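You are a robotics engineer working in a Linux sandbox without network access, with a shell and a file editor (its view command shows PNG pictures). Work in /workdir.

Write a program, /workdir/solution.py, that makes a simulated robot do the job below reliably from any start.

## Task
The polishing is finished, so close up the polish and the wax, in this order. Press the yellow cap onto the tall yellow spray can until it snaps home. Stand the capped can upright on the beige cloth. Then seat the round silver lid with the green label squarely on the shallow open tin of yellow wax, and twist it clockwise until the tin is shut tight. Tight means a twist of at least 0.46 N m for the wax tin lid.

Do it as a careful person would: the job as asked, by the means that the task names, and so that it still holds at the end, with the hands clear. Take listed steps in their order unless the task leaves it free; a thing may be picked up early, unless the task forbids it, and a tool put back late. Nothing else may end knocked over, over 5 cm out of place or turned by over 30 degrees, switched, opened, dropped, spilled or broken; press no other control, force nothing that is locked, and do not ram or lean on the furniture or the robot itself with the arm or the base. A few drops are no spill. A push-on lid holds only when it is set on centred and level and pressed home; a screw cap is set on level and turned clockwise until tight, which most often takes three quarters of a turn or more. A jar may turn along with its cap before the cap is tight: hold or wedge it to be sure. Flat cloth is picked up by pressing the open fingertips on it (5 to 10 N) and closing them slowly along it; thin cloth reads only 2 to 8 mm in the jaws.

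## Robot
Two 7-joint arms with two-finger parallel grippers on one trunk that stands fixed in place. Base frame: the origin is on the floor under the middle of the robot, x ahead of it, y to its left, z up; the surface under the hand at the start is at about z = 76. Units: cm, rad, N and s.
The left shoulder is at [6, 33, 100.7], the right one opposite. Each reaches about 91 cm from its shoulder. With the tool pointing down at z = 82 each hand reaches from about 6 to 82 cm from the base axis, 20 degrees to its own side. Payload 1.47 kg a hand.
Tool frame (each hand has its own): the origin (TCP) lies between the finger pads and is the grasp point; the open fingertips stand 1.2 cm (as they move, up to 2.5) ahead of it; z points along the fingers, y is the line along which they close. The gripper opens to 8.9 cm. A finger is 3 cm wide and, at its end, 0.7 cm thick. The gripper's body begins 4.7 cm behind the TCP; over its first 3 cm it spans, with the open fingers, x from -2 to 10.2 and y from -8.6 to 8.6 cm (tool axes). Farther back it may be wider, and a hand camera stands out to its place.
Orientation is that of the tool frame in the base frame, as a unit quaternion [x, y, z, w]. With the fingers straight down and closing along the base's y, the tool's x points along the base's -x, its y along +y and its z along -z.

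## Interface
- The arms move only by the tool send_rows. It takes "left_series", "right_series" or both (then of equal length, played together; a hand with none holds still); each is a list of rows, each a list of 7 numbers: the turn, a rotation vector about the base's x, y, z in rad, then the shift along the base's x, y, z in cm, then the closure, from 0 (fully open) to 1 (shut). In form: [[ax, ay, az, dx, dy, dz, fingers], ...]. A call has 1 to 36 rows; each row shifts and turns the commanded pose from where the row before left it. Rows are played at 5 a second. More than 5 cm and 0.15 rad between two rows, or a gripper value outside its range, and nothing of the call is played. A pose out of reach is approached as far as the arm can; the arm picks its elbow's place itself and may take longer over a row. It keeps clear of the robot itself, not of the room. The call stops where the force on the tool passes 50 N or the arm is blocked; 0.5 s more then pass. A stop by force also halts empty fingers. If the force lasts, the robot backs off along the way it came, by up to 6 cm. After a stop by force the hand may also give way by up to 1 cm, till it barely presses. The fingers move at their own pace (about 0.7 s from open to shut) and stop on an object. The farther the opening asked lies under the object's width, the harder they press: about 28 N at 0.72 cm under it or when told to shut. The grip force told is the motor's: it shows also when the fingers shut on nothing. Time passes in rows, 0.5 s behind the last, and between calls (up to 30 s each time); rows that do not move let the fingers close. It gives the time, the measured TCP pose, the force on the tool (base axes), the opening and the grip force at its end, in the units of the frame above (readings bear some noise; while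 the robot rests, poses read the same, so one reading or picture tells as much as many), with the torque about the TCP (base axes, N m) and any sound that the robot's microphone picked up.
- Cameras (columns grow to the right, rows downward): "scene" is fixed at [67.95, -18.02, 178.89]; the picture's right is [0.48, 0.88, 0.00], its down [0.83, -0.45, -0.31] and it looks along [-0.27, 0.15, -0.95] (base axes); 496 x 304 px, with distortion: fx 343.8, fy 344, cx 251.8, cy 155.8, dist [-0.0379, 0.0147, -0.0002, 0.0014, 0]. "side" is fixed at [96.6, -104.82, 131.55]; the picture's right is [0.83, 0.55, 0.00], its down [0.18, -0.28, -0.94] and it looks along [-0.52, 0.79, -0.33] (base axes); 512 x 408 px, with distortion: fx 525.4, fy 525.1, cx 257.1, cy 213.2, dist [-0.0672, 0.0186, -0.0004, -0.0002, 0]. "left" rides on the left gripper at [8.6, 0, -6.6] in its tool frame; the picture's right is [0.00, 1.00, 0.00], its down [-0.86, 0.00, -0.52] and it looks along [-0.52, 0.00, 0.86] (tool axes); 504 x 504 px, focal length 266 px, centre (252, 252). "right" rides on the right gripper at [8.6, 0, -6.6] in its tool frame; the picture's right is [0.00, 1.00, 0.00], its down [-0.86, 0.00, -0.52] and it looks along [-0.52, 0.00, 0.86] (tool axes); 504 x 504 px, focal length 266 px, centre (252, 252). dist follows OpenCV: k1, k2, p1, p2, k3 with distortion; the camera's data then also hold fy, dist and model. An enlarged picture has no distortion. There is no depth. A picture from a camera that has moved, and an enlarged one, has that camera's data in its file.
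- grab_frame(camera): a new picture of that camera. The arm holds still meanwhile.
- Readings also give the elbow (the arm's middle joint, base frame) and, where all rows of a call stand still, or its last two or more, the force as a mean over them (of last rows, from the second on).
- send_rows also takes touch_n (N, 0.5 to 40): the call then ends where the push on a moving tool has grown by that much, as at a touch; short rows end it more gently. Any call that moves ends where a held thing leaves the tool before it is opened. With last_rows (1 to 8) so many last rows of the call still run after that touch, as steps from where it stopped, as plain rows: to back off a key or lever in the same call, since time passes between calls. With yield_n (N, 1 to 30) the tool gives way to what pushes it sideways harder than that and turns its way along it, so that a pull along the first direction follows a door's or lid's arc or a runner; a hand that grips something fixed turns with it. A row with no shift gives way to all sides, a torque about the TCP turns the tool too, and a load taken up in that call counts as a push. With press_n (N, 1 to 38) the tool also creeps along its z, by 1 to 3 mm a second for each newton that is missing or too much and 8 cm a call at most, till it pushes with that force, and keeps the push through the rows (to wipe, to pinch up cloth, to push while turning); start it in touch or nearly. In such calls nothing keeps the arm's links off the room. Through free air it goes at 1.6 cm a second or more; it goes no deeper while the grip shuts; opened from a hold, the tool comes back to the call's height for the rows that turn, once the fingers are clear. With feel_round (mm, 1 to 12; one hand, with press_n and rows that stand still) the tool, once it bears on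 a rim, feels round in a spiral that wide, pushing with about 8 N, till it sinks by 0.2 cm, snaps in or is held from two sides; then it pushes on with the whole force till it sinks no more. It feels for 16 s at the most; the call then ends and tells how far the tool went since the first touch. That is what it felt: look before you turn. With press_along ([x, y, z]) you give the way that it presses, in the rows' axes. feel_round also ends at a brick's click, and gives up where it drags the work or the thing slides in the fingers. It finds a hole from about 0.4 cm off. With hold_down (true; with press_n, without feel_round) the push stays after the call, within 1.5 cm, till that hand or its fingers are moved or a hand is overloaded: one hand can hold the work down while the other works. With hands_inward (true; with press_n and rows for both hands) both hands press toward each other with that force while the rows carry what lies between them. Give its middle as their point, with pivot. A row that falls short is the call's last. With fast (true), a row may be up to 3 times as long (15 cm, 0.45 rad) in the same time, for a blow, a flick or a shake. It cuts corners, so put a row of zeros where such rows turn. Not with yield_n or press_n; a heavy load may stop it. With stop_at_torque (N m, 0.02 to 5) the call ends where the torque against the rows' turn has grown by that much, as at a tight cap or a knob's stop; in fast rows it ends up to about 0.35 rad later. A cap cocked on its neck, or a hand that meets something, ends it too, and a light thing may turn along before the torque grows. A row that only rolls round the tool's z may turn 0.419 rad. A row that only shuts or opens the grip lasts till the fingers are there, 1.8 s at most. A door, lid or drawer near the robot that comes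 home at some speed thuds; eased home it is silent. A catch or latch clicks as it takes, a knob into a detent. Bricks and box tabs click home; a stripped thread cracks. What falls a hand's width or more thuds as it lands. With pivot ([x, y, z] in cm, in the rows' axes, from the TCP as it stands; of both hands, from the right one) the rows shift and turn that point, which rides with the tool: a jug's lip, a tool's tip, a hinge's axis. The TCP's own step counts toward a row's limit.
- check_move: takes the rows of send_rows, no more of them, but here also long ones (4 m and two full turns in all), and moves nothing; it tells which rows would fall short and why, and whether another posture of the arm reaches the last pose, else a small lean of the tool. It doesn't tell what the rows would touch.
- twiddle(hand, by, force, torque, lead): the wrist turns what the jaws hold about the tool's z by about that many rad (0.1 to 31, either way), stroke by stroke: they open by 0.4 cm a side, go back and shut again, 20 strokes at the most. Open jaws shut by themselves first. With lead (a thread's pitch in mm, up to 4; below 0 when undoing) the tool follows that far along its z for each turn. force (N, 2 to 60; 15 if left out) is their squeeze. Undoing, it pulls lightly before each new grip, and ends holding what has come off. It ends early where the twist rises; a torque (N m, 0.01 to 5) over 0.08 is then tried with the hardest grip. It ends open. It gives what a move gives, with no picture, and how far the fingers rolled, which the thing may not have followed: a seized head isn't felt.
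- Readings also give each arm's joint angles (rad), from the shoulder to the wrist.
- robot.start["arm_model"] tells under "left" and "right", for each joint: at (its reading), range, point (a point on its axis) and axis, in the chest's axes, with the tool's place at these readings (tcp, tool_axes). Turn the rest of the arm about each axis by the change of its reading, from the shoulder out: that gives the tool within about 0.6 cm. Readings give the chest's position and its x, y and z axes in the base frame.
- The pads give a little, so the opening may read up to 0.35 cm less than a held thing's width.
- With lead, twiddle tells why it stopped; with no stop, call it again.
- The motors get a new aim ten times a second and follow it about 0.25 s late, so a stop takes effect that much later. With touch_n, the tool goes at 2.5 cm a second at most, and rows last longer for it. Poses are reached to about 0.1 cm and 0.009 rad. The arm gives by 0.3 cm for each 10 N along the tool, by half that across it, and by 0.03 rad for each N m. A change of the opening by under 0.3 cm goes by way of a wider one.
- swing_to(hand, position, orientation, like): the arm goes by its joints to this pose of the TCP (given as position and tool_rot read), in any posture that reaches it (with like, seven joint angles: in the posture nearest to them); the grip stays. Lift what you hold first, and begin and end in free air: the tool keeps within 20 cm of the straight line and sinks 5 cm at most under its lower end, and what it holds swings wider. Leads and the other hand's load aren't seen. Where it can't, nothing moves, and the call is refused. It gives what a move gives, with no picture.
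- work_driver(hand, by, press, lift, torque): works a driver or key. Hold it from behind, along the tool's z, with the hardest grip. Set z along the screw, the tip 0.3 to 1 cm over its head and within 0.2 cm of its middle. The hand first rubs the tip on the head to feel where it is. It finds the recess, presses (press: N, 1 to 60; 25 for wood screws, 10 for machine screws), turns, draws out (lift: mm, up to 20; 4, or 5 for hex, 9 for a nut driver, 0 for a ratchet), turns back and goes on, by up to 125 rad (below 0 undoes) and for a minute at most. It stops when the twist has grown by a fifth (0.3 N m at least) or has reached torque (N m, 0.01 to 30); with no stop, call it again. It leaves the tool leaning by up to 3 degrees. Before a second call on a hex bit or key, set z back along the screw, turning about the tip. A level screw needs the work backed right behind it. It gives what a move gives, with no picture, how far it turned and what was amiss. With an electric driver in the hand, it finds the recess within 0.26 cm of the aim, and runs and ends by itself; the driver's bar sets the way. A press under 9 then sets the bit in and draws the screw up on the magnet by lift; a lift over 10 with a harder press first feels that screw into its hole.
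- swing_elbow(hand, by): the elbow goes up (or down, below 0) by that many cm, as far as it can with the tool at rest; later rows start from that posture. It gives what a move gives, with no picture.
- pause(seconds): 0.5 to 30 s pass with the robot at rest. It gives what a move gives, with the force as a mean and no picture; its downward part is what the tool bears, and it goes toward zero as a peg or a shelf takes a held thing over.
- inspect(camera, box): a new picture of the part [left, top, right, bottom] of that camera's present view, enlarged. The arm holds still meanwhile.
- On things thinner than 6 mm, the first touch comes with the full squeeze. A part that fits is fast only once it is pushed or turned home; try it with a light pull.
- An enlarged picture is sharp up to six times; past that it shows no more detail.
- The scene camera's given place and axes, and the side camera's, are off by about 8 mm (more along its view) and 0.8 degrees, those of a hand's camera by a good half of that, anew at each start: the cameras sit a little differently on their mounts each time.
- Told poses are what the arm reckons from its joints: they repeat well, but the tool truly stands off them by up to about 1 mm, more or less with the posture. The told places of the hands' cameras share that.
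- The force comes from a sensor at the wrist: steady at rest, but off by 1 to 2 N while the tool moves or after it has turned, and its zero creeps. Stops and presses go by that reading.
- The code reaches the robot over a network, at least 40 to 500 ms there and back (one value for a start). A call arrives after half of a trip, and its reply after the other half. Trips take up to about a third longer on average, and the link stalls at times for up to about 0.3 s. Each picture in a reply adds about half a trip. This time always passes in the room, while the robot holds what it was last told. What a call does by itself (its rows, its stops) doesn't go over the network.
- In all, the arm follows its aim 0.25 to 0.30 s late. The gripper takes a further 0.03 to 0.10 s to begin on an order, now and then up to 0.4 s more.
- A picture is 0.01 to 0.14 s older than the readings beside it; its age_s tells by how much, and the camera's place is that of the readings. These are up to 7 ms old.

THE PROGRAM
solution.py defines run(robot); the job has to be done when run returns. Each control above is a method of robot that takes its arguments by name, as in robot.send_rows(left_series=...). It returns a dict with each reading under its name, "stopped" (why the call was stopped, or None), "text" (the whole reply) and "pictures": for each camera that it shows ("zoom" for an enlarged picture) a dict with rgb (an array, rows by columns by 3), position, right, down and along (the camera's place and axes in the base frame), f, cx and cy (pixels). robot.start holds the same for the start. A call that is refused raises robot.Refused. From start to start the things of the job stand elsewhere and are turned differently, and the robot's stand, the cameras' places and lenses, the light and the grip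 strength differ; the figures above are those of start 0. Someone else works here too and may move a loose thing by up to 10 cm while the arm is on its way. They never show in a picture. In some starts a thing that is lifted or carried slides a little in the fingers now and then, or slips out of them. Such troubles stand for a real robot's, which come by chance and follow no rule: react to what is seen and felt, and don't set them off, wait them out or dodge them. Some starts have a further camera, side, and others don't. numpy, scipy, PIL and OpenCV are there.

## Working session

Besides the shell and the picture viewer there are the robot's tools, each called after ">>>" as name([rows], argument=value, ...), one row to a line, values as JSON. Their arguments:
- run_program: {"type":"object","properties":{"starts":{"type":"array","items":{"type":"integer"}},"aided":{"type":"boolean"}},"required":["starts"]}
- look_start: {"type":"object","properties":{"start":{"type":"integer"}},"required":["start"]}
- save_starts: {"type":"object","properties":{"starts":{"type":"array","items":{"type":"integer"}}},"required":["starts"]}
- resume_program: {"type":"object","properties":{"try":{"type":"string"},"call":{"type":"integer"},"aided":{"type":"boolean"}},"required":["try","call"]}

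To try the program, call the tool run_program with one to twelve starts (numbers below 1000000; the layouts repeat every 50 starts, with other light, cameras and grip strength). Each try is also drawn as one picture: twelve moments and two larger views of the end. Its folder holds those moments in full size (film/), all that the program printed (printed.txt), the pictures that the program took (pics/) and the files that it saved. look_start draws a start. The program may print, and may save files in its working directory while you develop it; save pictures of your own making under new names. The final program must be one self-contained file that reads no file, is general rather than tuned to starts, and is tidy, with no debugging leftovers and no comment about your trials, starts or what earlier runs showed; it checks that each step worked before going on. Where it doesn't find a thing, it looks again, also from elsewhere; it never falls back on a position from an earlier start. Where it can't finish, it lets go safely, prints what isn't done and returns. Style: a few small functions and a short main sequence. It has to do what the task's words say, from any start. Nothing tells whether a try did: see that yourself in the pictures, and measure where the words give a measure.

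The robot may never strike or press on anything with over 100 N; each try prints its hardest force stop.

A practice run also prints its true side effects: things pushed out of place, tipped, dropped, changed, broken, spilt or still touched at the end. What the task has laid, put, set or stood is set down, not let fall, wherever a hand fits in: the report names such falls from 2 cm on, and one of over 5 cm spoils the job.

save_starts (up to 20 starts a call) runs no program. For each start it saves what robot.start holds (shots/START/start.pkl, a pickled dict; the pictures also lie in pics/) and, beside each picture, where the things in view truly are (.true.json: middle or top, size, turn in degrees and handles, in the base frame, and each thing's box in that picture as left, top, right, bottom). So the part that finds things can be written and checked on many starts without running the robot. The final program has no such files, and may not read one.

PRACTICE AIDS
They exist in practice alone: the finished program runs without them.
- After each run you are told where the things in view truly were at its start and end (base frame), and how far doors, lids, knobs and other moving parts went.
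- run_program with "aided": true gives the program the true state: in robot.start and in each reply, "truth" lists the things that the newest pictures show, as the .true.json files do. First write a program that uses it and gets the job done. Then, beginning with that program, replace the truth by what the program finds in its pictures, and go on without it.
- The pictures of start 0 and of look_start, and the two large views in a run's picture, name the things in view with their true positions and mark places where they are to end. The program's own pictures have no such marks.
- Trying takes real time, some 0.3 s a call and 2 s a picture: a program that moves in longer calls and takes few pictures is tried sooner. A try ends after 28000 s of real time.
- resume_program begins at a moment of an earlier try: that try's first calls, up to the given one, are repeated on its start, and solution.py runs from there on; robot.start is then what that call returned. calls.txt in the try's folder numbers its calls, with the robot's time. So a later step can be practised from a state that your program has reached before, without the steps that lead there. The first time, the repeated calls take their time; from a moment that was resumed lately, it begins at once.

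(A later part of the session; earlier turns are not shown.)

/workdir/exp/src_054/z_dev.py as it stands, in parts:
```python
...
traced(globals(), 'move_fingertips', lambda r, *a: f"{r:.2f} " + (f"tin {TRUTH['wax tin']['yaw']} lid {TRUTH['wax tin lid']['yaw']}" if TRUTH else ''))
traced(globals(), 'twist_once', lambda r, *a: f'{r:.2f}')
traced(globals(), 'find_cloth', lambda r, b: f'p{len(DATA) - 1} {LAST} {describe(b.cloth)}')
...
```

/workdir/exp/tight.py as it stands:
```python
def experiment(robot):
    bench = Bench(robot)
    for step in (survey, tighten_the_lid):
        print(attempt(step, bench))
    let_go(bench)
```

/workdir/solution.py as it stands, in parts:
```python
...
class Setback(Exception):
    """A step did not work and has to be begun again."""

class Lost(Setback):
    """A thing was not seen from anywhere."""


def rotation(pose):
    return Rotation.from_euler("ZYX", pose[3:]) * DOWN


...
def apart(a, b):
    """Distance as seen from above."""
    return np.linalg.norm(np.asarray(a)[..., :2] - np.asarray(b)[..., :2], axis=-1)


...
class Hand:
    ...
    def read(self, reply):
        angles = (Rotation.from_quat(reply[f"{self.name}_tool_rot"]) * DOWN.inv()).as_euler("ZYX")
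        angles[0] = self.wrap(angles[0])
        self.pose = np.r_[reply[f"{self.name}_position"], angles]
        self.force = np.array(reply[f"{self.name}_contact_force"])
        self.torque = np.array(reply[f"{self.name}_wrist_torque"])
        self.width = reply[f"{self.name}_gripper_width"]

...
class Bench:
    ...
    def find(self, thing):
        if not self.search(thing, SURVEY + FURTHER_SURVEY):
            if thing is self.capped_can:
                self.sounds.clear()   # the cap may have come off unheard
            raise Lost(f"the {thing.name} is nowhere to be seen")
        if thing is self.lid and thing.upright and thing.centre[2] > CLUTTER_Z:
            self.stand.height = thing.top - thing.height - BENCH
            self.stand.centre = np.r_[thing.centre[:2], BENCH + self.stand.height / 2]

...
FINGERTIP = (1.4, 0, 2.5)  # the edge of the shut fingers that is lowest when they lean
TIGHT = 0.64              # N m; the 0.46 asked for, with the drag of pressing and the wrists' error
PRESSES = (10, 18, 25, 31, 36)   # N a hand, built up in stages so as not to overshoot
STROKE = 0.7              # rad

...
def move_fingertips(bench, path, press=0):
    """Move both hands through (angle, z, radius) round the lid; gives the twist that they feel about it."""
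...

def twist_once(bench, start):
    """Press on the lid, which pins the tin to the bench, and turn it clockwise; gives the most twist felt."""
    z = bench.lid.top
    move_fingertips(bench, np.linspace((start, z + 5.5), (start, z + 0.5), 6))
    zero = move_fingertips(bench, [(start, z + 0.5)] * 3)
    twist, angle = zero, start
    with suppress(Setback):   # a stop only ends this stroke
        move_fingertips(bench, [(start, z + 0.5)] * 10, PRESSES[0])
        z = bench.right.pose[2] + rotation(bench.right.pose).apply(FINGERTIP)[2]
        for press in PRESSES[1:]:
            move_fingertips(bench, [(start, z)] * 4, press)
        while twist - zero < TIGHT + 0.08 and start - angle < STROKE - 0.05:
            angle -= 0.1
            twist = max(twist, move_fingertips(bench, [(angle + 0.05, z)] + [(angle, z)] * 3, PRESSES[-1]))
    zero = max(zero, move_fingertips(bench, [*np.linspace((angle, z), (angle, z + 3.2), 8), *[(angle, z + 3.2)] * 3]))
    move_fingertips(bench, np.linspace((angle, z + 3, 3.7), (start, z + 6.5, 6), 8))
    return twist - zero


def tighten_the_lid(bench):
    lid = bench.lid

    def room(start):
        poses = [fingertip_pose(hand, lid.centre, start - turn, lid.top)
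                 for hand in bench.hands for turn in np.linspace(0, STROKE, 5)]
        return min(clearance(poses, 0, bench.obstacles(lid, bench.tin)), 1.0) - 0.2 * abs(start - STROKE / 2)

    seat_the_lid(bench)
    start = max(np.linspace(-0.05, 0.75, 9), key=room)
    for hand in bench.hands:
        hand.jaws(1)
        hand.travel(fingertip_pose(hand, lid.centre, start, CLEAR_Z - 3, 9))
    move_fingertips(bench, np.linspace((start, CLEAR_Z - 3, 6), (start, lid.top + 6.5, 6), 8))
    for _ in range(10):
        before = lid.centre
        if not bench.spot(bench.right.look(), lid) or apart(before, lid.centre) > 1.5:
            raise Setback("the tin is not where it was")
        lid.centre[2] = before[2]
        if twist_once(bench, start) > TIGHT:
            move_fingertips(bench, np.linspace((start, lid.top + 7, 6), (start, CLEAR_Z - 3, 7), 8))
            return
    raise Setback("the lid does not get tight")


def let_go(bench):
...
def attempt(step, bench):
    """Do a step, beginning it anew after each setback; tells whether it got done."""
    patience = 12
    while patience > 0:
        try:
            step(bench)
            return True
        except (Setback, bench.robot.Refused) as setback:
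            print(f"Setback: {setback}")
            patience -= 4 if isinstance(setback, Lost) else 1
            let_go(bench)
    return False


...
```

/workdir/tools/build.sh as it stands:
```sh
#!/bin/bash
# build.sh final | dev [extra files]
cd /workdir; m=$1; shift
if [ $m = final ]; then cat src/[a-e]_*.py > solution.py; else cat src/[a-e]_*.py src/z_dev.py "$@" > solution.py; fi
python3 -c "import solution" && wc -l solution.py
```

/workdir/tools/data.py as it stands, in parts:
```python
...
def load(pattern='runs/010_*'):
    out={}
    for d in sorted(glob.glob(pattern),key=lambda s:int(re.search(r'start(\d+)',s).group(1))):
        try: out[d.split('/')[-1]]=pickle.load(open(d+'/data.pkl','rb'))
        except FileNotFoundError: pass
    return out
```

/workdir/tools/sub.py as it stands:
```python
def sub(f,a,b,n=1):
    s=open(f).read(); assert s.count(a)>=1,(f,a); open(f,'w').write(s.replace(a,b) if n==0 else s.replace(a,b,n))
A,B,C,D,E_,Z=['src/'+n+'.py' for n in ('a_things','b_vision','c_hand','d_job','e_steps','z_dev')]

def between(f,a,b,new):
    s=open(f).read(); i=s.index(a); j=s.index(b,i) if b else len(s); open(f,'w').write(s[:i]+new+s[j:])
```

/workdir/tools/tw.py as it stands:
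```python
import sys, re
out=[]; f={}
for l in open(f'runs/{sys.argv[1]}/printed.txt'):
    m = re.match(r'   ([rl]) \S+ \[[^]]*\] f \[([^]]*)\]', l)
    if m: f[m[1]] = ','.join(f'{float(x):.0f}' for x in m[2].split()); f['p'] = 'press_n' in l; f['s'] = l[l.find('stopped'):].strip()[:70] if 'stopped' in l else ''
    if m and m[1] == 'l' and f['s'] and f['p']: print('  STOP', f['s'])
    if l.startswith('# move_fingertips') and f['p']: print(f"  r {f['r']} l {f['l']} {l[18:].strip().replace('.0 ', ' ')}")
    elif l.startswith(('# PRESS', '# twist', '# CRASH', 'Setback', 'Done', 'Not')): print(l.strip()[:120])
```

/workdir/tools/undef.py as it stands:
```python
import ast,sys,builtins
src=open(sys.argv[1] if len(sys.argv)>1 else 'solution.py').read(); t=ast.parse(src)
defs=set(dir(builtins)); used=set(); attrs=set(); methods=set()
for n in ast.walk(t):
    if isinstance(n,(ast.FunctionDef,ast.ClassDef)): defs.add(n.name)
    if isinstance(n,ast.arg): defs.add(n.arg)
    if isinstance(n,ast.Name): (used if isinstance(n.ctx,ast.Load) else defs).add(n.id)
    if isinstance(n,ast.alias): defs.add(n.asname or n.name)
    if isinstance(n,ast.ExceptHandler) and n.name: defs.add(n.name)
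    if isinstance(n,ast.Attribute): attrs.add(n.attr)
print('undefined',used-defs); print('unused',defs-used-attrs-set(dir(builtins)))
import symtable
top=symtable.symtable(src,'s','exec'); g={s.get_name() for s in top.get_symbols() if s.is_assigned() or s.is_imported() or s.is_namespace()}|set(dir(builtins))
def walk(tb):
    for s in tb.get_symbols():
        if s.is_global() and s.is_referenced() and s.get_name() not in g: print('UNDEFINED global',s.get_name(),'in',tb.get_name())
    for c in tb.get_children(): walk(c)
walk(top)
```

```bash
cd /workdir && python3 - <<'E'
import sys; sys.path.insert(0,'tools')
from sub import *
sub(E_,'''PRESSES = (10, 18, 25, 31, 36)   # N a hand, built up in stages so as not to overshoot
''','''PRESSES = (24, 32)        # N a hand: the least and the most with which the tin is pinned
ARM_MOMENT = 1800         # N cm; an outstretched arm stalls if it is loaded with much more
''')
between_old = open(E_).read()
a = between_old.index('def twist_once'); b = between_old.index('def tighten_the_lid')
new = '''def twist_once(bench, start, press):
    """Press on the lid, which pins the tin to the bench, and turn it clockwise.

    Gives the most twist felt, and whether a stop ended the stroke.
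    """
    z = bench.lid.top
    move_fingertips(bench, np.linspace((start, z + 5.5), (start, z + 0.5), 6))
    zero = move_fingertips(bench, [(start, z + 0.5)] * 3)
    twist, angle, stopped = zero, start, False
    touch, *stages = np.linspace(10, press, 4).tolist()   # in stages, so as not to overshoot
    try:
        move_fingertips(bench, [(start, z + 0.5)] * 10, touch)
        z = bench.right.pose[2] + rotation(bench.right.pose).apply(FINGERTIP)[2]
        for stage in stages:
            move_fingertips(bench, [(start, z)] * 4, stage)
        while twist - zero < TIGHT + 0.08 and start - angle < STROKE - 0.05:
            angle -= 0.1
            twist = max(twist, move_fingertips(bench, [(angle + 0.05, z)] + [(angle, z)] * 3, stages[-1]))
    except Setback:
        stopped = True
    zero = max(zero, move_fingertips(bench, [*np.linspace((angle, z), (angle, z + 3.2), 8), *[(angle, z + 3.2)] * 3]))
    move_fingertips(bench, np.linspace((angle, z + 3, 3.7), (start, z + 6.5, 6), 8))
    return twist - zero, stopped


'''
open(E_,'w').write(between_old[:a] + new + between_old[b:])
sub(E_,'''    for _ in range(10):
        before = lid.centre
''','''    press = np.clip(ARM_MOMENT / max(apart(lid.centre, hand.shoulder) for hand in bench.hands), *PRESSES)
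    for _ in range(9):
        before = lid.centre
''')
sub(E_,'''        if twist_once(bench, start) > TIGHT:
''','''        twist, stopped = twist_once(bench, start, press)
        if twist > TIGHT:
''')
sub(E_,'''            return
    raise Setback("the lid does not get tight")
''','''            return
        if stopped:
            press = max(press - 3, PRESSES[0])
    raise Impasse("the lid does not get tight")
''')
sub(A,'''class Lost(Setback):
    """A thing was not seen from anywhere."""''','''class Impasse(Setback):
    """A setback that a fresh try is not likely to cure."""''')
for f in (D, E_):
    s = open(f).read().replace('raise Lost(', 'raise Impasse(').replace('setback, Lost)', 'setback, Impasse)'); open(f,'w').write(s)
E
grep -n "Lost\|Impasse" src/*.py; bash tools/build.sh final; python3 tools/undef.py; awk 'length>120' solution.py | wc -l; bash tools/build.sh dev exp/tight.py
```

```text
src/a_things.py:27:class Impasse(Setback):
src/d_job.py:93:            raise Impasse(f"the {thing.name} is nowhere to be seen")
src/e_steps.py:99:        raise Impasse("the cloth is nowhere to be seen")
src/e_steps.py:232:    raise Impasse("the lid does not get tight")
src/e_steps.py:264:            patience -= 4 if isinstance(setback, Impasse) else 1
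1183 solution.py
undefined set()
unused {'_', '__init__'}
UNDEFINED global self in top
0
1255 solution.py
```

>>> run_program(starts=[49,104,101,105,133], aided=true)

```text
start 49: the program ran to its end; ended at 204 s after 108 calls; force stops 0; side effects: none; picture: runs/058_start49/film.png
truly, at the start (base frame, cm): furniture polish can middle [42.7, 37.0, 85.7], turned -163.0 degrees; polishing cloth middle [66.6, -27.0, 76.8], its own corners [[60.5, -14.0, 76.1], [68.4, -29.1, 76.1], [70.8, -39.9, 76.1], [80.4, -25.9, 76.1]], 70% lying open; wax tin middle [55.5, -1.7, 77.1], turned 160.0 degrees; wax tin lid middle [50.0, 8.0, 83.5], turned -90.0 degrees; maple test block middle [50.0, 8.0, 79.5], turned -90.0 degrees; lid middle [46.0, -20.0, 78.6], turned -90.0 degrees; bench brush middle [66.8, 26.9, 78.3], turned -90.0 degrees
truly, at the end (base frame, cm): furniture polish can middle [42.7, 37.0, 85.7], turned -163.0 degrees; polishing cloth middle [66.6, -27.0, 76.8], its own corners [[60.5, -14.0, 76.1], [68.4, -29.1, 76.1], [70.8, -39.9, 76.1], [80.4, -25.9, 76.1]], 70% lying open; wax tin middle [55.6, -1.6, 77.1], turned 151.0 degrees; maple test block middle [50.0, 8.0, 79.5], turned -90.0 degrees; wax tin lid middle [55.6, -1.6, 78.1], turned 14.0 degrees; cross screwdriver middle [64.5, 2.0, 77.5], turned -86.0 degrees; penlight battery middle [74.0, -6.5, 78.5], turned -90.0 degrees; lid middle [46.0, -20.0, 78.6], turned -90.0 degrees; spare pickup middle [70.5, 7.0, 76.8], turned -90.0 degrees; red test probe middle [82.5, -0.5, 76.5], turned -90.0 degrees; guitar end jack plug middle [80.0, -23.0, 76.7], turned 179.0 degrees; bench brush middle [66.8, 26.9, 78.3], turned -90.0 degrees; pencil middle [74.5, 25.5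, 76.4], turned -81.0 degrees; black test probe middle [82.5, 14.5, 76.5], turned -90.0 degrees; amp end jack plug middle [87.0, -23.0, 76.7], turned 178.0 degrees

start 104: the program ran to its end; ended at 194 s after 111 calls; force stops 0; side effects: none; picture: runs/058_start104/film.png
truly, at the start (base frame, cm): furniture polish can middle [45.4, 28.2, 85.7], turned 175.0 degrees; polishing cloth middle [66.6, -22.0, 76.8], its own corners [[60.5, -9.0, 76.1], [68.4, -24.1, 76.1], [70.9, -34.9, 76.1], [80.4, -20.9, 76.1]], 70% lying open; wax tin middle [47.1, -25.4, 77.1], turned 86.0 degrees; lid middle [46.0, -15.0, 78.6], turned -90.0 degrees; wax tin lid middle [50.0, 13.0, 83.5], turned -90.0 degrees; maple test block middle [50.0, 13.0, 79.5], turned -90.0 degrees
truly, at the end (base frame, cm): furniture polish can middle [45.4, 28.2, 85.7], turned 175.0 degrees; polishing cloth middle [66.6, -22.0, 76.8], its own corners [[60.5, -9.0, 76.1], [68.4, -24.1, 76.1], [70.9, -34.9, 76.1], [80.4, -20.9, 76.1]], 70% lying open; wax tin middle [47.1, -25.4, 77.1], turned 83.0 degrees; lid middle [46.0, -15.0, 78.6], turned -90.0 degrees; wax tin lid middle [47.1, -25.4, 78.1], turned 174.0 degrees; guitar neck middle [68.9, -45.7, 78.7], turned -90.0 degrees; maple test block middle [50.0, 13.0, 79.5], turned -90.0 degrees; guitar end jack plug middle [80.0, -18.0, 76.7], turned 179.0 degrees; penlight battery middle [74.0, -1.5, 78.5], turned -90.0 degrees; cross screwdriver middle [64.5, 7.0, 77.5], turned -86.0 degrees; plush towel middle [68.1, -62.4, 76.6], its own corners [[36.2, -41.9, 76.5], [36.2, -82.1, 76.5], [99.9, -82.8, 76.4], [99.8, -42.5, 76.4]], 100% lying open; guitar body middle [65.3, -66.3, 79.4], turned -90.0 degrees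; amp end jack plug middle [87.0, -18.0, 76.7], turned 178.0 degrees; spare pickup middle [70.5, 12.0, 76.8], turned -90.0 degrees
truly, parts that move: guitar volume knob turns from 0 (shut) to 270 (open) degrees: 270 at the start, 270 to 270 on the way, 270 at the end; first tuning key turns from 0 (shut) to 360 (open) degrees: 0 at the start, 0 to 0 on the way, 0 at the end

start 101: the program ran to its end; ended at 305 s after 151 calls; force stops 0; side effects: none; picture: runs/058_start101/film.png
truly, at the start (base frame, cm): furniture polish can middle [46.3, 43.7, 85.7], turned 28.0 degrees; polishing cloth middle [56.6, -27.0, 76.8], its own corners [[50.5, -14.0, 76.1], [58.4, -29.1, 76.1], [60.8, -39.9, 76.1], [70.4, -25.9, 76.1]], 70% lying open; wax tin middle [31.1, 8.7, 77.1], turned -85.0 degrees; wax tin lid middle [40.0, 8.0, 83.5], turned -90.0 degrees; maple test block middle [40.0, 8.0, 79.5], turned -90.0 degrees; lid middle [36.0, -20.0, 78.6], turned -90.0 degrees; cross screwdriver middle [54.5, 2.0, 77.5], turned -86.0 degrees; penlight battery middle [64.0, -6.5, 78.5], turned -90.0 degrees; spare pickup middle [60.5, 7.0, 76.8], turned -90.0 degrees; bench brush middle [56.8, 26.9, 78.3], turned -90.0 degrees
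truly, at the end (base frame, cm): furniture polish can middle [46.3, 43.7, 85.7], turned 28.0 degrees; polishing cloth middle [56.6, -27.0, 76.8], its own corners [[50.5, -14.0, 76.1], [58.4, -29.1, 76.1], [60.8, -39.9, 76.1], [70.4, -25.9, 76.1]], 70% lying open; wax tin middle [31.0, 9.0, 77.1], turned -106.0 degrees; wax tin lid middle [31.0, 9.0, 78.2], turned 96.0 degrees; maple test block middle [40.0, 8.0, 79.5], turned -90.0 degrees; cross screwdriver middle [54.5, 2.0, 77.5], turned -86.0 degrees; lid middle [36.0, -20.0, 78.6], turned -90.0 degrees; spare pickup middle [60.5, 7.0, 76.8], turned -90.0 degrees; bench brush middle [56.8, 26.9, 78.3], turned -90.0 degrees; penlight battery middle [64.0, -6.5, 78.5], turned -90.0 degrees; pencil middle [64.5, 25.5, 76.4], turned -81.0 degrees; red test probe middle [72.5, -0.5, 76.5], turned -90.0 degrees; black test probe middle [72.5, 14.5, 76.5], turned -90.0 degrees

start 105: the program ran to its end; ended at 226 s after 108 calls; force stops 0; side effects: none; picture: runs/058_start105/film.png
truly, at the start (base frame, cm): furniture polish can middle [43.7, 41.3, 85.7], turned -37.0 degrees; polishing cloth middle [61.6, -27.0, 76.8], its own corners [[55.5, -14.0, 76.1], [63.4, -29.1, 76.1], [65.8, -39.9, 76.1], [75.4, -25.9, 76.1]], 70% lying open; wax tin middle [51.2, -1.7, 77.1], turned -87.0 degrees; wax tin lid middle [45.0, 8.0, 83.5], turned -90.0 degrees; maple test block middle [45.0, 8.0, 79.5], turned -90.0 degrees; lid middle [41.0, -20.0, 78.6], turned -90.0 degrees
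truly, at the end (base frame, cm): furniture polish can middle [43.7, 41.3, 85.7], turned -37.0 degrees; polishing cloth middle [61.6, -27.0, 76.8], its own corners [[55.5, -14.0, 76.1], [63.4, -29.1, 76.1], [65.8, -39.9, 76.1], [75.4, -25.9, 76.1]], 70% lying open; wax tin middle [51.2, -1.4, 77.1], turned -91.0 degrees; maple test block middle [45.0, 8.0, 79.5], turned -90.0 degrees; wax tin lid middle [51.2, -1.4, 78.1], turned -171.0 degrees; cross screwdriver middle [59.5, 2.0, 77.5], turned -86.0 degrees; penlight battery middle [69.0, -6.5, 78.5], turned -90.0 degrees; lid middle [41.0, -20.0, 78.6], turned -90.0 degrees; spare pickup middle [65.5, 7.0, 76.8], turned -90.0 degrees; red test probe middle [77.5, -0.5, 76.5], turned -90.0 degrees; guitar end jack plug middle [75.0, -23.0, 76.7], turned 179.0 degrees; bench brush middle [61.8, 26.9, 78.3], turned -90.0 degrees; pencil middle [69.5, 25.5, 76.4], turned -81.0 degrees; black test probe middle [77.5, 14.5, 76.5], turned -90.0 degrees; amp end jack plug middle [82.0, -23.0, 76.7], turned 178.0 degrees

start 133: the program ran to its end; ended at 200 s after 108 calls; force stops 0; side effects: none; picture: runs/058_start133/film.png
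truly, at the start (base frame, cm): furniture polish can middle [32.1, 25.1, 85.7], turned -98.0 degrees; polishing cloth middle [56.6, -32.0, 76.8], its own corners [[50.6, -19.0, 76.1], [58.4, -34.1, 76.1], [60.9, -44.9, 76.1], [70.4, -30.9, 76.1]], 70% lying open; wax tin middle [29.7, -14.7, 77.1], turned 73.0 degrees; wax tin lid middle [40.0, 3.0, 83.5], turned -90.0 degrees; maple test block middle [40.0, 3.0, 79.5], turned -90.0 degrees; lid middle [36.0, -25.0, 78.6], turned -90.0 degrees; bench brush middle [56.8, 21.9, 78.3], turned -90.0 degrees; cross screwdriver middle [54.5, -3.0, 77.5], turned -86.0 degrees; guitar neck middle [58.9, -55.7, 78.7], turned -90.0 degrees; spare pickup middle [60.5, 2.0, 76.8], turned -90.0 degrees; guitar end jack plug middle [70.0, -27.9, 76.7], turned 179.0 degrees; penlight battery middle [64.0, -11.5, 78.5], turned -90.0 degrees; pencil middle [64.5, 20.5, 76.4], turned -81.0 degrees
truly, at the end (base frame, cm): furniture polish can middle [32.1, 25.1, 85.7], turned -98.0 degrees; polishing cloth middle [56.6, -32.0, 76.8], its own corners [[50.6, -19.0, 76.1], [58.4, -34.1, 76.1], [60.9, -44.9, 76.1], [70.4, -30.9, 76.1]], 70% lying open; wax tin middle [29.8, -14.5, 77.1], turned 70.0 degrees; wax tin lid middle [29.8, -14.5, 78.1], turned 178.0 degrees; lid middle [36.0, -25.0, 78.6], turned -90.0 degrees; maple test block middle [40.0, 3.0, 79.5], turned -90.0 degrees; cross screwdriver middle [54.5, -3.0, 77.5], turned -86.0 degrees; penlight battery middle [64.0, -11.5, 78.5], turned -90.0 degrees; spare pickup middle [60.5, 2.0, 76.8], turned -90.0 degrees; guitar end jack plug middle [70.0, -27.9, 76.7], turned 179.0 degrees
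```

```bash
cd /workdir; for r in runs/058_*; do echo "== $r $(grep -o 'press_n=[23][0-9.]*' $r/printed.txt | tail -1 | cut -c1-12)"; python3 tools/tw.py $(basename $r) > /tmp/o; grep -E "STOP|twist|Setback|CRASH" /tmp/o | tr '\n' ' '; echo; tail -5 /tmp/o | head -4; grep "move_fingertips" $r/printed.txt | tail -1; done
```

```text
== runs/058_start101 press_n=32.0
Setback: the tin lid slid in the fingers # CRASH Traceback (most recent call last): 
  r 6,-3,34 l 2,4,33 0.07 tin -106 lid 110.0
  r 9,-1,32 l 3,2,34 0.09 tin -106 lid 104.0
  r 8,-1,32 l 4,0,34 0.07 tin -106 lid 99.0
  r 8,-2,32 l 4,0,32 0.12 tin -106 lid 93.0
# move_fingertips 0.04 tin -106.0 lid 96.0
== runs/058_start104 press_n=25.1
# CRASH Traceback (most recent call last): 
  r 6,-1,25 l 2,-6,25 0.12 tin 85 lid -172.0
  r 7,-2,24 l 0,-5,26 0.23 tin 84 lid -177.0
  r 8,-1,25 l -1,-3,26 0.28 tin 84 lid 179.0
  r 9,-3,27 l -4,-1,26 0.37 tin 83 lid 174.0
# move_fingertips -0.03 tin 83.0 lid 174.0
== runs/058_start105 press_n=31.6
# CRASH Traceback (most recent call last): 
  r 8,-1,31 l 4,-1,33 0.09 tin -90 lid -154.0
  r 10,-2,30 l 6,-3,32 0.08 tin -90 lid -160.0
  r 9,-2,31 l 5,-2,32 0.07 tin -90 lid -166.0
  r 8,-2,31 l 4,-1,32 0.14 tin -91 lid -171.0
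# move_fingertips -0.01 tin -91.0 lid -171.0
== runs/058_start133 press_n=32.0
# CRASH Traceback (most recent call last): 
  r 4,-9,31 l -0,2,33 0.14 tin 71 lid -166.0
  r 6,-8,32 l 1,0,32 0.16 tin 71 lid -171.0
  r 7,-9,35 l 0,1,32 0.22 tin 71 lid -177.0
  r 12,-8,32 l -0,1,32 0.39 tin 70 lid 178.0
# move_fingertips 0.03 tin 70.0 lid 178.0
== runs/058_start49 press_n=29.7
# CRASH Traceback (most recent call last): 
  r 7,-3,30 l 4,2,30 -0.00 tin 151 lid 31.0
  r 8,-3,28 l 5,2,30 0.07 tin 151 lid 26.0
  r 9,-4,30 l 6,2,31 0.00 tin 151 lid 20.0
  r 8,-4,29 l 6,1,29 0.02 tin 151 lid 14.0
# move_fingertips -0.06 tin 151.0 lid 14.0
```

```bash
cd /workdir && grep -v '^ *$' runs/058_start49/printed.txt | tail -5 | cut -c1-150; sed -i "s/traced(globals(), 'twist_once', lambda r, \*a: f'{r:.2f}')/traced(globals(), 'twist_once', lambda r, *a: f'{r[0]:.2f}')/" src/z_dev.py; grep twist_once src/z_dev.py; bash tools/build.sh dev exp/tight.py
```

```text
                     ~~~~^^^^^^^
  File "solution.py", line 1242, in <lambda>
    traced(globals(), 'twist_once', lambda r, *a: f'{r:.2f}')
                                                    ^^^^^^^
TypeError: unsupported format string passed to tuple.__format__
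traced(globals(), 'twist_once', lambda r, *a: f'{r[0]:.2f}')
1255 solution.py
```

>>> run_program(starts=[49,104,101,105,133], aided=true)

```text
start 49: the program ran to its end; ended at 418 s after 214 calls; force stops 0; side effects: none; picture: runs/059_start49/film.png
truly, at the start (base frame, cm): furniture polish can middle [42.7, 37.0, 85.7], turned -163.0 degrees; polishing cloth middle [66.6, -27.0, 76.8], its own corners [[60.5, -14.0, 76.1], [68.4, -29.1, 76.1], [70.8, -39.9, 76.1], [80.4, -25.9, 76.1]], 70% lying open; wax tin middle [55.5, -1.7, 77.1], turned 160.0 degrees; wax tin lid middle [50.0, 8.0, 83.5], turned -90.0 degrees; maple test block middle [50.0, 8.0, 79.5], turned -90.0 degrees; lid middle [46.0, -20.0, 78.6], turned -90.0 degrees; bench brush middle [66.8, 26.9, 78.3], turned -90.0 degrees
truly, at the end (base frame, cm): furniture polish can middle [42.7, 37.0, 85.7], turned -163.0 degrees; polishing cloth middle [66.6, -27.0, 76.8], its own corners [[60.5, -14.0, 76.1], [68.4, -29.1, 76.1], [70.8, -39.9, 76.1], [80.4, -25.9, 76.1]], 70% lying open; wax tin middle [55.9, -1.5, 77.1], turned 134.0 degrees; lid middle [46.0, -20.0, 78.6], turned -90.0 degrees

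start 104: the program ran to its end; ended at 238 s after 131 calls; force stops 0; side effects: none; picture: runs/059_start104/film.png
truly, at the start (base frame, cm): furniture polish can middle [45.4, 28.2, 85.7], turned 175.0 degrees; polishing cloth middle [66.6, -22.0, 76.8], its own corners [[60.5, -9.0, 76.1], [68.4, -24.1, 76.1], [70.9, -34.9, 76.1], [80.4, -20.9, 76.1]], 70% lying open; wax tin middle [47.1, -25.4, 77.1], turned 86.0 degrees; lid middle [46.0, -15.0, 78.6], turned -90.0 degrees; wax tin lid middle [50.0, 13.0, 83.5], turned -90.0 degrees; maple test block middle [50.0, 13.0, 79.5], turned -90.0 degrees
truly, at the end (base frame, cm): furniture polish can middle [45.4, 28.2, 85.7], turned 175.0 degrees; polishing cloth middle [66.6, -22.0, 76.8], its own corners [[60.5, -9.0, 76.1], [68.4, -24.1, 76.1], [70.9, -34.9, 76.1], [80.4, -20.9, 76.1]], 70% lying open; wax tin middle [47.4, -25.3, 77.1], turned 77.0 degrees; wax tin lid middle [47.4, -25.3, 78.1], turned 164.0 degrees; lid middle [46.0, -15.0, 78.6], turned -90.0 degrees
truly, parts that move: guitar volume knob turns from 0 (shut) to 270 (open) degrees: 270 at the start, 270 to 270 on the way, 270 at the end; first tuning key turns from 0 (shut) to 360 (open) degrees: 0 at the start, 0 to 0 on the way, 0 at the end

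start 101: the program ran to its end; ended at 412 s after 202 calls; force stops 0; side effects: none; picture: runs/059_start101/film.png
truly, at the start (base frame, cm): furniture polish can middle [46.3, 43.7, 85.7], turned 28.0 degrees; polishing cloth middle [56.6, -27.0, 76.8], its own corners [[50.5, -14.0, 76.1], [58.4, -29.1, 76.1], [60.8, -39.9, 76.1], [70.4, -25.9, 76.1]], 70% lying open; wax tin middle [31.1, 8.7, 77.1], turned -85.0 degrees; wax tin lid middle [40.0, 8.0, 83.5], turned -90.0 degrees; maple test block middle [40.0, 8.0, 79.5], turned -90.0 degrees; lid middle [36.0, -20.0, 78.6], turned -90.0 degrees; cross screwdriver middle [54.5, 2.0, 77.5], turned -86.0 degrees; penlight battery middle [64.0, -6.5, 78.5], turned -90.0 degrees; spare pickup middle [60.5, 7.0, 76.8], turned -90.0 degrees; bench brush middle [56.8, 26.9, 78.3], turned -90.0 degrees
truly, at the end (base frame, cm): furniture polish can middle [46.3, 43.7, 85.7], turned 28.0 degrees; polishing cloth middle [56.6, -27.0, 76.8], its own corners [[50.5, -14.0, 76.1], [58.4, -29.1, 76.1], [60.8, -39.9, 76.1], [70.4, -25.9, 76.1]], 70% lying open; wax tin middle [31.3, 9.3, 77.1], turned -100.0 degrees; lid middle [36.0, -20.0, 78.6], turned -90.0 degrees; guitar neck middle [58.9, -50.7, 78.7], turned -90.0 degrees; bench brush middle [56.8, 26.9, 78.3], turned -90.0 degrees

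start 105: the program ran to its end; ended at 276 s after 131 calls; force stops 0; side effects: none; picture: runs/059_start105/film.png
truly, at the start (base frame, cm): furniture polish can middle [43.7, 41.3, 85.7], turned -37.0 degrees; polishing cloth middle [61.6, -27.0, 76.8], its own corners [[55.5, -14.0, 76.1], [63.4, -29.1, 76.1], [65.8, -39.9, 76.1], [75.4, -25.9, 76.1]], 70% lying open; wax tin middle [51.2, -1.7, 77.1], turned -87.0 degrees; wax tin lid middle [45.0, 8.0, 83.5], turned -90.0 degrees; maple test block middle [45.0, 8.0, 79.5], turned -90.0 degrees; lid middle [41.0, -20.0, 78.6], turned -90.0 degrees
truly, at the end (base frame, cm): furniture polish can middle [43.7, 41.3, 85.7], turned -37.0 degrees; polishing cloth middle [61.6, -27.0, 76.8], its own corners [[55.5, -14.0, 76.1], [63.4, -29.1, 76.1], [65.8, -39.9, 76.1], [75.4, -25.9, 76.1]], 70% lying open; wax tin middle [51.2, -1.5, 77.1], turned -95.0 degrees; lid middle [41.0, -20.0, 78.6], turned -90.0 degrees

start 133: the program ran to its end; ended at 241 s after 128 calls; force stops 0; side effects: none; picture: runs/059_start133/film.png
truly, at the start (base frame, cm): furniture polish can middle [32.1, 25.1, 85.7], turned -98.0 degrees; polishing cloth middle [56.6, -32.0, 76.8], its own corners [[50.6, -19.0, 76.1], [58.4, -34.1, 76.1], [60.9, -44.9, 76.1], [70.4, -30.9, 76.1]], 70% lying open; wax tin middle [29.7, -14.7, 77.1], turned 73.0 degrees; wax tin lid middle [40.0, 3.0, 83.5], turned -90.0 degrees; maple test block middle [40.0, 3.0, 79.5], turned -90.0 degrees; lid middle [36.0, -25.0, 78.6], turned -90.0 degrees; bench brush middle [56.8, 21.9, 78.3], turned -90.0 degrees; cross screwdriver middle [54.5, -3.0, 77.5], turned -86.0 degrees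; guitar neck middle [58.9, -55.7, 78.7], turned -90.0 degrees; spare pickup middle [60.5, 2.0, 76.8], turned -90.0 degrees; guitar end jack plug middle [70.0, -27.9, 76.7], turned 179.0 degrees; penlight battery middle [64.0, -11.5, 78.5], turned -90.0 degrees; pencil middle [64.5, 20.5, 76.4], turned -81.0 degrees
truly, at the end (base frame, cm): furniture polish can middle [32.1, 25.1, 85.7], turned -98.0 degrees; polishing cloth middle [56.6, -32.0, 76.8], its own corners [[50.6, -19.0, 76.1], [58.4, -34.1, 76.1], [60.9, -44.9, 76.1], [70.4, -30.9, 76.1]], 70% lying open; wax tin middle [29.9, -14.5, 77.1], turned 68.0 degrees; lid middle [36.0, -25.0, 78.6], turned -90.0 degrees; wax tin lid middle [29.9, -14.5, 78.1], turned 162.0 degrees
```

```bash
cd /workdir; for r in runs/059_*; do echo "== $r $(grep -o 'press_n=[23][0-9.]*' $r/printed.txt | tail -1 | cut -c1-12)"; python3 tools/tw.py $(basename $r) > /tmp/o; grep -E "STOP|twist|Setback|CRASH" /tmp/o | tr '\n' ' '; echo; tail -5 /tmp/o | head -4; grep "move_fingertips" $r/printed.txt | tail -1; done
```

```text
== runs/059_start101 press_n=32.0
Setback: the tin lid slid in the fingers # twist_once 0.10 # twist_once 0.13 # twist_once 0.55 # twist_once 0.94 
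  r -5,-9,32 l -3,5,25 -0.19 tin -96 lid 11.0
  r 3,-6,33 l -8,4,31 0.14 tin -96 lid 10.0
  r 11,-4,34 l -12,0,31 0.64 tin -97 lid 5.0
  r 12,-2,34 l -15,-1,32 0.88 tin -99 lid 0.0
# move_fingertips 0.01 tin -100.0 lid -1.0
== runs/059_start104 press_n=25.2
# twist_once 0.29 # twist_once 0.78 
  r 2,1,25 l -7,5,25 0.21 tin 80 lid -179.0
  r 9,1,25 l -7,2,25 0.51 tin 80 lid 175.0
  r 11,0,25 l -9,-1,25 0.71 tin 79 lid 169.0
  r 12,-1,25 l -10,-3,25 0.82 tin 78 lid 165.0
# move_fingertips 0.03 tin 77.0 lid 164.0
== runs/059_start105 press_n=31.6
# twist_once 0.11 # twist_once 0.82 
  r 12,-5,32 l -3,4,31 0.52 tin -90 lid -179.0
  r 12,-5,32 l -5,4,32 0.61 tin -91 lid 177.0
  r 12,-5,32 l -8,5,31 0.68 tin -92 lid 172.0
  r 12,-4,31 l -11,5,33 0.84 tin -94 lid 167.0
# move_fingertips -0.02 tin -95.0 lid 166.0
== runs/059_start133 press_n=32.0
# twist_once 0.35 # twist_once 0.90 
  r 4,-6,33 l -8,9,32 0.22 tin 72 lid 179.0
  r 10,-6,34 l -11,4,30 0.55 tin 71 lid 173.0
  r 11,-5,36 l -12,0,32 0.72 tin 70 lid 165.0
  r 13,-5,34 l -14,-2,32 0.90 tin 69 lid 163.0
# move_fingertips -0.06 tin 68.0 lid 162.0
== runs/059_start49 press_n=29.6
Setback: the lid does not sit squarely on the tin # twist_once 0.11 # twist_once 0.81 
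  r 14,-3,29 l -3,3,30 0.56 tin 138 lid 158.0
  r 16,-4,30 l -4,4,31 0.69 tin 137 lid 153.0
  r 15,-4,30 l -6,5,30 0.73 tin 136 lid 148.0
  r 13,-4,31 l -10,6,32 0.86 tin 135 lid 144.0
# move_fingertips 0.02 tin 134.0 lid 144.0
```

```bash
cd /workdir && f=runs/059_start49/printed.txt; n=$(grep -n "^Setback" $f | head -1 | cut -d: -f1); sed -n "$((n-27)),$((n+1))p" $f | sed 's/ q \[[^]]*\]//' | cut -c1-175; echo ...; tail -n +$n $f | grep "^#" | grep -v move_fing | cut -c1-150; echo; f=runs/059_start101/printed.txt; n=$(grep -n "^Setback" $f | head -1 | cut -d: -f1); sed -n "$((n-8)),$((n+1))p" $f | sed 's/ q \[[^]]*\]//' | cut -c1-175
```

```text
# examine p24 True [0.93, 0.98] wax tin [55.51 -1.71 77.1 ] tilt 0.0 ERR [ 0.01 -0.01  0.  ] true tilt 0
   r 89.5 [ 49.16  -1.62 102.49   1.89  -0.    -0.  ] f [ 1.1 -0.4 -1.3] t [ 0.04  0.13 -0.02] w 8.88 0.0
   r 90.7 [ 49.11  -1.66 106.45   1.89  -0.    -0.  ] f [ 0.8  0.1 -1.8] t [-0.03  0.09 -0.02] w 8.88 0.0
   r 94.5 [ 50.02   8.   106.47  -1.57  -0.     0.  ] f [ 0.5 -0.4 -1.5] t [ 0.04  0.05 -0.02] w 8.88 0.1
   r 102.4 [50.02  8.02 88.83 -1.57 -0.    0.  ] f [ 0.  -0.3  0.8] t [ 0.07 -0.01  0.01] w 8.88 0.0 touch_n=8
   r 103.9 [50.    8.01 86.91 -1.57 -0.    0.  ] f [ 0.2  0.7 -0.6] t [-0.11  0.03 -0.01] w 8.88 0.0 touch_n=8
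# spot p25 True [0.93, 0.63] tin lid [50.01  7.96 83.44] tilt 0.0 ERR [ 0.01 -0.04 -0.06] true tilt 0
   r 105.3 [50.01  4.46 86.08 -1.57 -0.    0.  ] f [ 0.2  0.  -1.1] t [-0.01  0.02 -0.01] w 8.88 0.0
   r 107.8 [49.99  4.48 83.49 -1.57 -0.    0.  ] f [0.3 0.2 0.4] t [-0.03  0.05 -0.01] w 8.88 0.1 touch_n=4
   r 110.9 [50.01  8.01 83.55 -1.57 -0.    0.  ] f [ 0.  -0.1 -0.2] t [ 0.02 -0.01 -0.01] w 8.88 0.1 touch_n=4
   r 112.6 [50.02  7.99 83.54 -1.57 -0.    0.  ] f [-0.3 -0.3  0.1] t [ 0.06 -0.07  0.  ] w 8.56 23.6
   r 114.4 [50.01  7.96 87.73 -1.57 -0.    0.  ] f [-0.3  0.1 -0.2] t [-0.03 -0.05  0.01] w 8.56 22.8
   r 118.3 [55.58 -1.64 85.93 -3.04  0.   -0.  ] f [ 0.1 -0.2 -0.3] t [0.03 0.01 0.  ] w 8.56 22.6
# check_grasp p26 0.81 [-0.03  0.1  -0.  ] tin lid [55.55 -1.64 85.83] tilt 0.2 ERR [ 0.05 -0.04 -0.07] true tilt 0
# spot p26 True [0.81, 0.77] wax tin [55.56 -1.71 77.1 ] tilt 0.0 ERR [ 0.06 -0.01  0.  ] true tilt 0
   r 120.2 [55.64 -1.69 85.89 -3.03 -0.   -0.  ] f [-0.1 -0.5 -0.8] t [ 0.07 -0.02  0.  ] w 8.56 22.7
   r 126.3 [55.62 -1.68 78.72 -3.03 -0.   -0.  ] f [-0.5 -0.1 -0.5] t [ 0.01 -0.07  0.01] w 8.56 23.1 touch_n=3 stopped in row 27 (right hand): the force on the tool changed b
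   r 128.2 [55.71 -1.7  78.53 -3.03  0.    0.  ] f [-0.4 -0.5  6.3] t [-0.12  0.07  0.01] w 8.56 23.5 press_n=7
   r 134.5 [55.76 -1.79 77.45  0.94 -0.01 -0.  ] f [ 1.  -1.5  6.4] t [-0.03  0.    0.14] w 8.36 22.1 press_n=7
   r 136.4 [55.72 -1.79 77.45  0.94 -0.   -0.  ] f [-0.4  0.1  1. ] t [-0.01 -0.05  0.02] w 8.88 0.1
   r 139.5 [ 55.55  -1.75 106.14   0.94  -0.    -0.  ] f [-1.2  0.4  0.7] t [-0.05 -0.16  0.  ] w 8.88 0.0
   r 145.9 [ 48.79  -1.76 111.06  -0.2    0.     0.  ] f [-1.9  0.3  1.9] t [-0.03 -0.27  0.02] w 8.88 0.0
   r 147.8 [ 52.73  -0.88 107.54  -0.3    0.     0.  ] f [-1.   0.4  1.6] t [-0.05 -0.15  0.03] w 8.88 0.1
   r 150.8 [ 49.54  -3.65 102.52  -1.6   -0.    -0.  ] f [-0.4 -0.4  0.3] t [ 0.06 -0.07  0.  ] w 8.88 0.0
   r 154.0 [ 59.53  -1.63 102.55  -3.1   -0.    -0.  ] f [-0.5 -0.1 -0.1] t [ 0.02 -0.08  0.  ] w 8.88 0.0
   r 156.9 [ 49.25  -1.74 102.45   1.88   0.    -0.  ] f [-0.3  0.5  0.3] t [-0.07 -0.03  0.  ] w 8.88 0.1
# examine p31 True [0.52, 0.59] tin lid [55.63 -1.83 78.47] tilt 3.9 ERR [ 0.03 -0.03 -0.13] true tilt 4
Setback: the lid does not sit squarely on the tin
   r 158.3 [ 49.27  -1.71 102.46   1.88   0.    -0.  ] f [-0.3  0.1  0.2] t [-0.02 -0.05  0.01] w 8.88 0.2
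...
# examine p36 True [0.5, 0.58] tin lid [55.63 -1.82 78.49] tilt 3.8 ERR [ 0.03 -0.02 -0.11] true tilt 4
# spot p37 True [0.5, 0.77] tin lid [55.64 -1.85 78.47] tilt 3.8 ERR [ 0.04 -0.05 -0.13] true tilt 4
# free_spot [44. -8.]
# check_grasp p38 0.55 [ 0.08  0.17 -0.06] tin lid [43.99 -8.07 79.96] tilt 0.1 ERR [-0.01 -0.07 -0.14] true tilt 2
# examine p43 True [0.53, 0.56] tin lid [43.99 -7.98 76.38] tilt 0.0 ERR [-0.01  0.02 -0.12] true tilt 0
# examine p48 True [0.91, 0.93] wax tin [55.78 -1.62 77.1 ] tilt 0.0 ERR [-0.02 -0.02  0.  ] true tilt 0
# spot p49 True [0.91, 0.75] tin lid [44.01 -8.   76.41] tilt 0.0 ERR [ 0.01  0.   -0.09] true tilt 0
# check_grasp p50 0.87 [ 0.01  1.1  -0.  ] tin lid [55.77 -1.64 85.7 ] tilt 0.2 ERR [-0.03 -0.04 -0.2 ] true tilt 0
# spot p50 True [0.87, 0.82] wax tin [55.86 -1.61 77.1 ] tilt 0.0 ERR [ 0.06 -0.01  0.  ] true tilt 0
# examine p55 True [0.54, 0.57] tin lid [55.88 -1.56 78.04] tilt 0.0 ERR [-0.02  0.04 -0.16] true tilt 0
# spot p56 True [0.54, 0.82] tin lid [55.87 -1.56 78.07] tilt 0.0 ERR [-0.03  0.04 -0.13] true tilt 0
# twist_once 0.11
# spot p57 True [0.54, 0.77] tin lid [55.84 -1.55 78.06] tilt 0.0 ERR [ 0.04 -0.05 -0.04] true tilt 0
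# twist_once 0.81

# spot p25 True [0.89, 0.6] tin lid [39.95  8.01 83.48] tilt 0.0 ERR [-0.05  0.01 -0.02] true tilt 0
   r 118.0 [39.94  4.57 86.09 -1.57  0.   -0.  ] f [-0.2  0.3 -0.4] t [-0.04 -0.04  0.  ] w 8.87 0.0
   r 120.6 [39.93  4.39 83.57 -1.57  0.    0.  ] f [0.3 0.  0.4] t [0.   0.04 0.  ] w 8.87 0.0 touch_n=4
   r 124.0 [39.94  8.13 83.53 -1.56 -0.   -0.  ] f [ 0.5 -0.3 -0.2] t [0.04 0.06 0.  ] w 8.87 0.0 touch_n=4
   r 126.0 [39.96  8.12 83.57 -1.56  0.    0.  ] f [ 0.4 -0.2  0.2] t [ 0.01  0.05 -0.01] w 8.57 25.8
   r 127.9 [39.94  8.05 87.79 -1.56 -0.   -0.  ] f [ 0.4  0.  -0.4] t [ 0.    0.06 -0.01] w 8.57 26.1
   r 130.7 [31.1   8.92 87.83 -2.41 -0.    0.  ] f [ 0.3 -0.6 -0.6] t [0.08 0.05 0.  ] w 8.57 25.6
# check_grasp p26 0.25 [-0.85  2.36 -0.28] tin lid [30.51  8.3  85.48] tilt 15.9 [-0.2  -0.18  0.96] ERR [-0.59 -0.5  -2.32] true tilt 0
Setback: the tin lid slid in the fingers
# free_spot [35. -6.]
```

```bash
cd /workdir && python3 - <<'E'
import pickle, numpy as np
from PIL import Image
im=Image.new('RGB',(1008,504))
for k,(r,i) in enumerate((('059_start101',26),('059_start49',26))):
    d=pickle.load(open(f'runs/{r}/data.pkl','rb'))
    im.paste(Image.fromarray(np.array(d[i]['pic']['rgb']).astype('uint8')),(504*k,0))
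im.save('exp/l101.png')
E
grep -h "check_grasp.*tin lid" runs/0[345]*/printed.txt | awk '{print $4}' | sort -n | tr '\n' ' '; echo; grep -B1 "tin lid slid" runs/0[2345]*/printed.txt | grep check_grasp | sed 's/printed.txt-# check_grasp//; s/tin lid \[[^]]*\]//' | cut -c6-150; echo; grep -B1 "slid in" runs/0[345]*/printed.txt | grep check_grasp | grep -v "tin lid" | awk '{print $4}' | sort -n | tr '\n' ' '
```

```text
0.13 0.2 0.23 0.25 0.27 0.27 0.27 0.29 0.32 0.37 0.39 0.4 0.41 0.43 0.44 0.5 0.51 0.51 0.51 0.53 0.54 0.55 0.55 0.55 0.55 0.56 0.56 0.56 0.57 0.57 0.57 0.58 0.59 0.59 0.6 0.6 0.61 0.61 0.61 0.61 0.62 0.62 0.62 0.63 0.63 0.63 0.64 0.65 0.65 0.66 0.66 0.67 0.67 0.67 0.7 0.7 0.7 0.71 0.71 0.71 0.72 0.72 0.72 0.73 0.74 0.74 0.77 0.77 0.78 0.78 0.78 0.79 0.8 0.8 0.81 0.81 0.81 0.81 0.82 0.82 0.82 0.82 0.84 0.84 0.85 0.85 0.85 0.85 0.87 0.87 0.87 0.87 0.88 0.89 0.92 0.92 0.95 1.02 
022_start35/ p76 0.31 [-0.61  2.16 -0.31]  tilt 17.9 [ 0.2  -0.23  0.95] ERR [ 0.35 -0.52 -2.12] true tilt 1
023_start51/ p62 0.21 [ 0.05  2.28 -0.4 ]  tilt 23.3 [-0.29 -0.27  0.92] ERR [ 0.22 -0.15 -2.25] true tilt 0
023_start54/ p95 0.21 [ 0.56  2.65 -0.55]  tilt 33.3 [ 0.34 -0.43  0.84] ERR [ 0.17  0.89 -2.49] true tilt 0
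023_start55/ p62 0.25 [-0.7   2.48 -0.31]  tilt 17.8 [ 0.3  -0.06  0.95] ERR [ 0.64 -0.13 -2.34] true tilt 1
025_start51/ p16 0.26 [ 1.81  1.51 -0.56]  tilt 33.9 [ 0.   -0.56  0.83] ERR [-0.01  1.92 -0.91] true tilt 10
025_start53/ p16 0.37 [-0.17  1.4   0.13]  tilt 7.2 ERR [ 0.02 -0.16 -0.76] true tilt 9
025_start57/ p16 0.28 [-0.17  2.84 -0.39]  tilt 23.2 [ 0.   -0.39  0.92] ERR [ 0.75 -0.19 -2.27] true tilt 10
029_start54/ p61 0.15 [ 0.29  2.58 -0.52]  tilt 31.5 [ 0.32 -0.41  0.85] ERR [ 0.38  0.62 -2.53] true tilt 0
029_start62/ p78 0.24 [-0.45  3.01 -0.4 ]  tilt 23.5 [-0.09 -0.39  0.92] ERR [ 0.03 -0.56 -2.85] true tilt 1
032_start54/ p86 0.13 [ 0.8   2.14 -0.53]  tilt 32.0 [ 0.32 -0.42  0.85] ERR [ 0.    0.93 -2.2 ] true tilt 0
033_start63/ p11 0.23 [-0.91  2.96 -0.32]  tilt 15.4 [-0.03 -0.26  0.96] ERR [-0.57 -1.01 -3.82] true tilt 2
038_start101/ p62 0.32 [-0.66  2.34 -0.27]  tilt 16.1 [-0.21 -0.18  0.96] ERR [-0.55 -0.48 -2.32] true tilt 1
038_start106/ p62 0.2 [-0.52  3.01 -0.37]  tilt 21.3 [ 0.36 -0.07  0.93] ERR [ 0.58 -0.11 -2.82] true tilt 1
058_start101/ p26 0.29 [-0.77  2.4  -0.28]  tilt 16.3 [-0.21 -0.19  0.96] ERR [-0.53 -0.55 -2.45] true tilt 1
059_start101/ p26 0.25 [-0.85  2.36 -0.28]  tilt 15.9 [-0.2  -0.18  0.96] ERR [-0.59 -0.5  -2.32] true tilt 0

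0.48 0.48 0.51 0.52 0.53 0.55 0.58 0.61 0.62 0.64 0.65 0.65 0.71 0.72 0.73 0.83 0.83 0.86 1.1 
```

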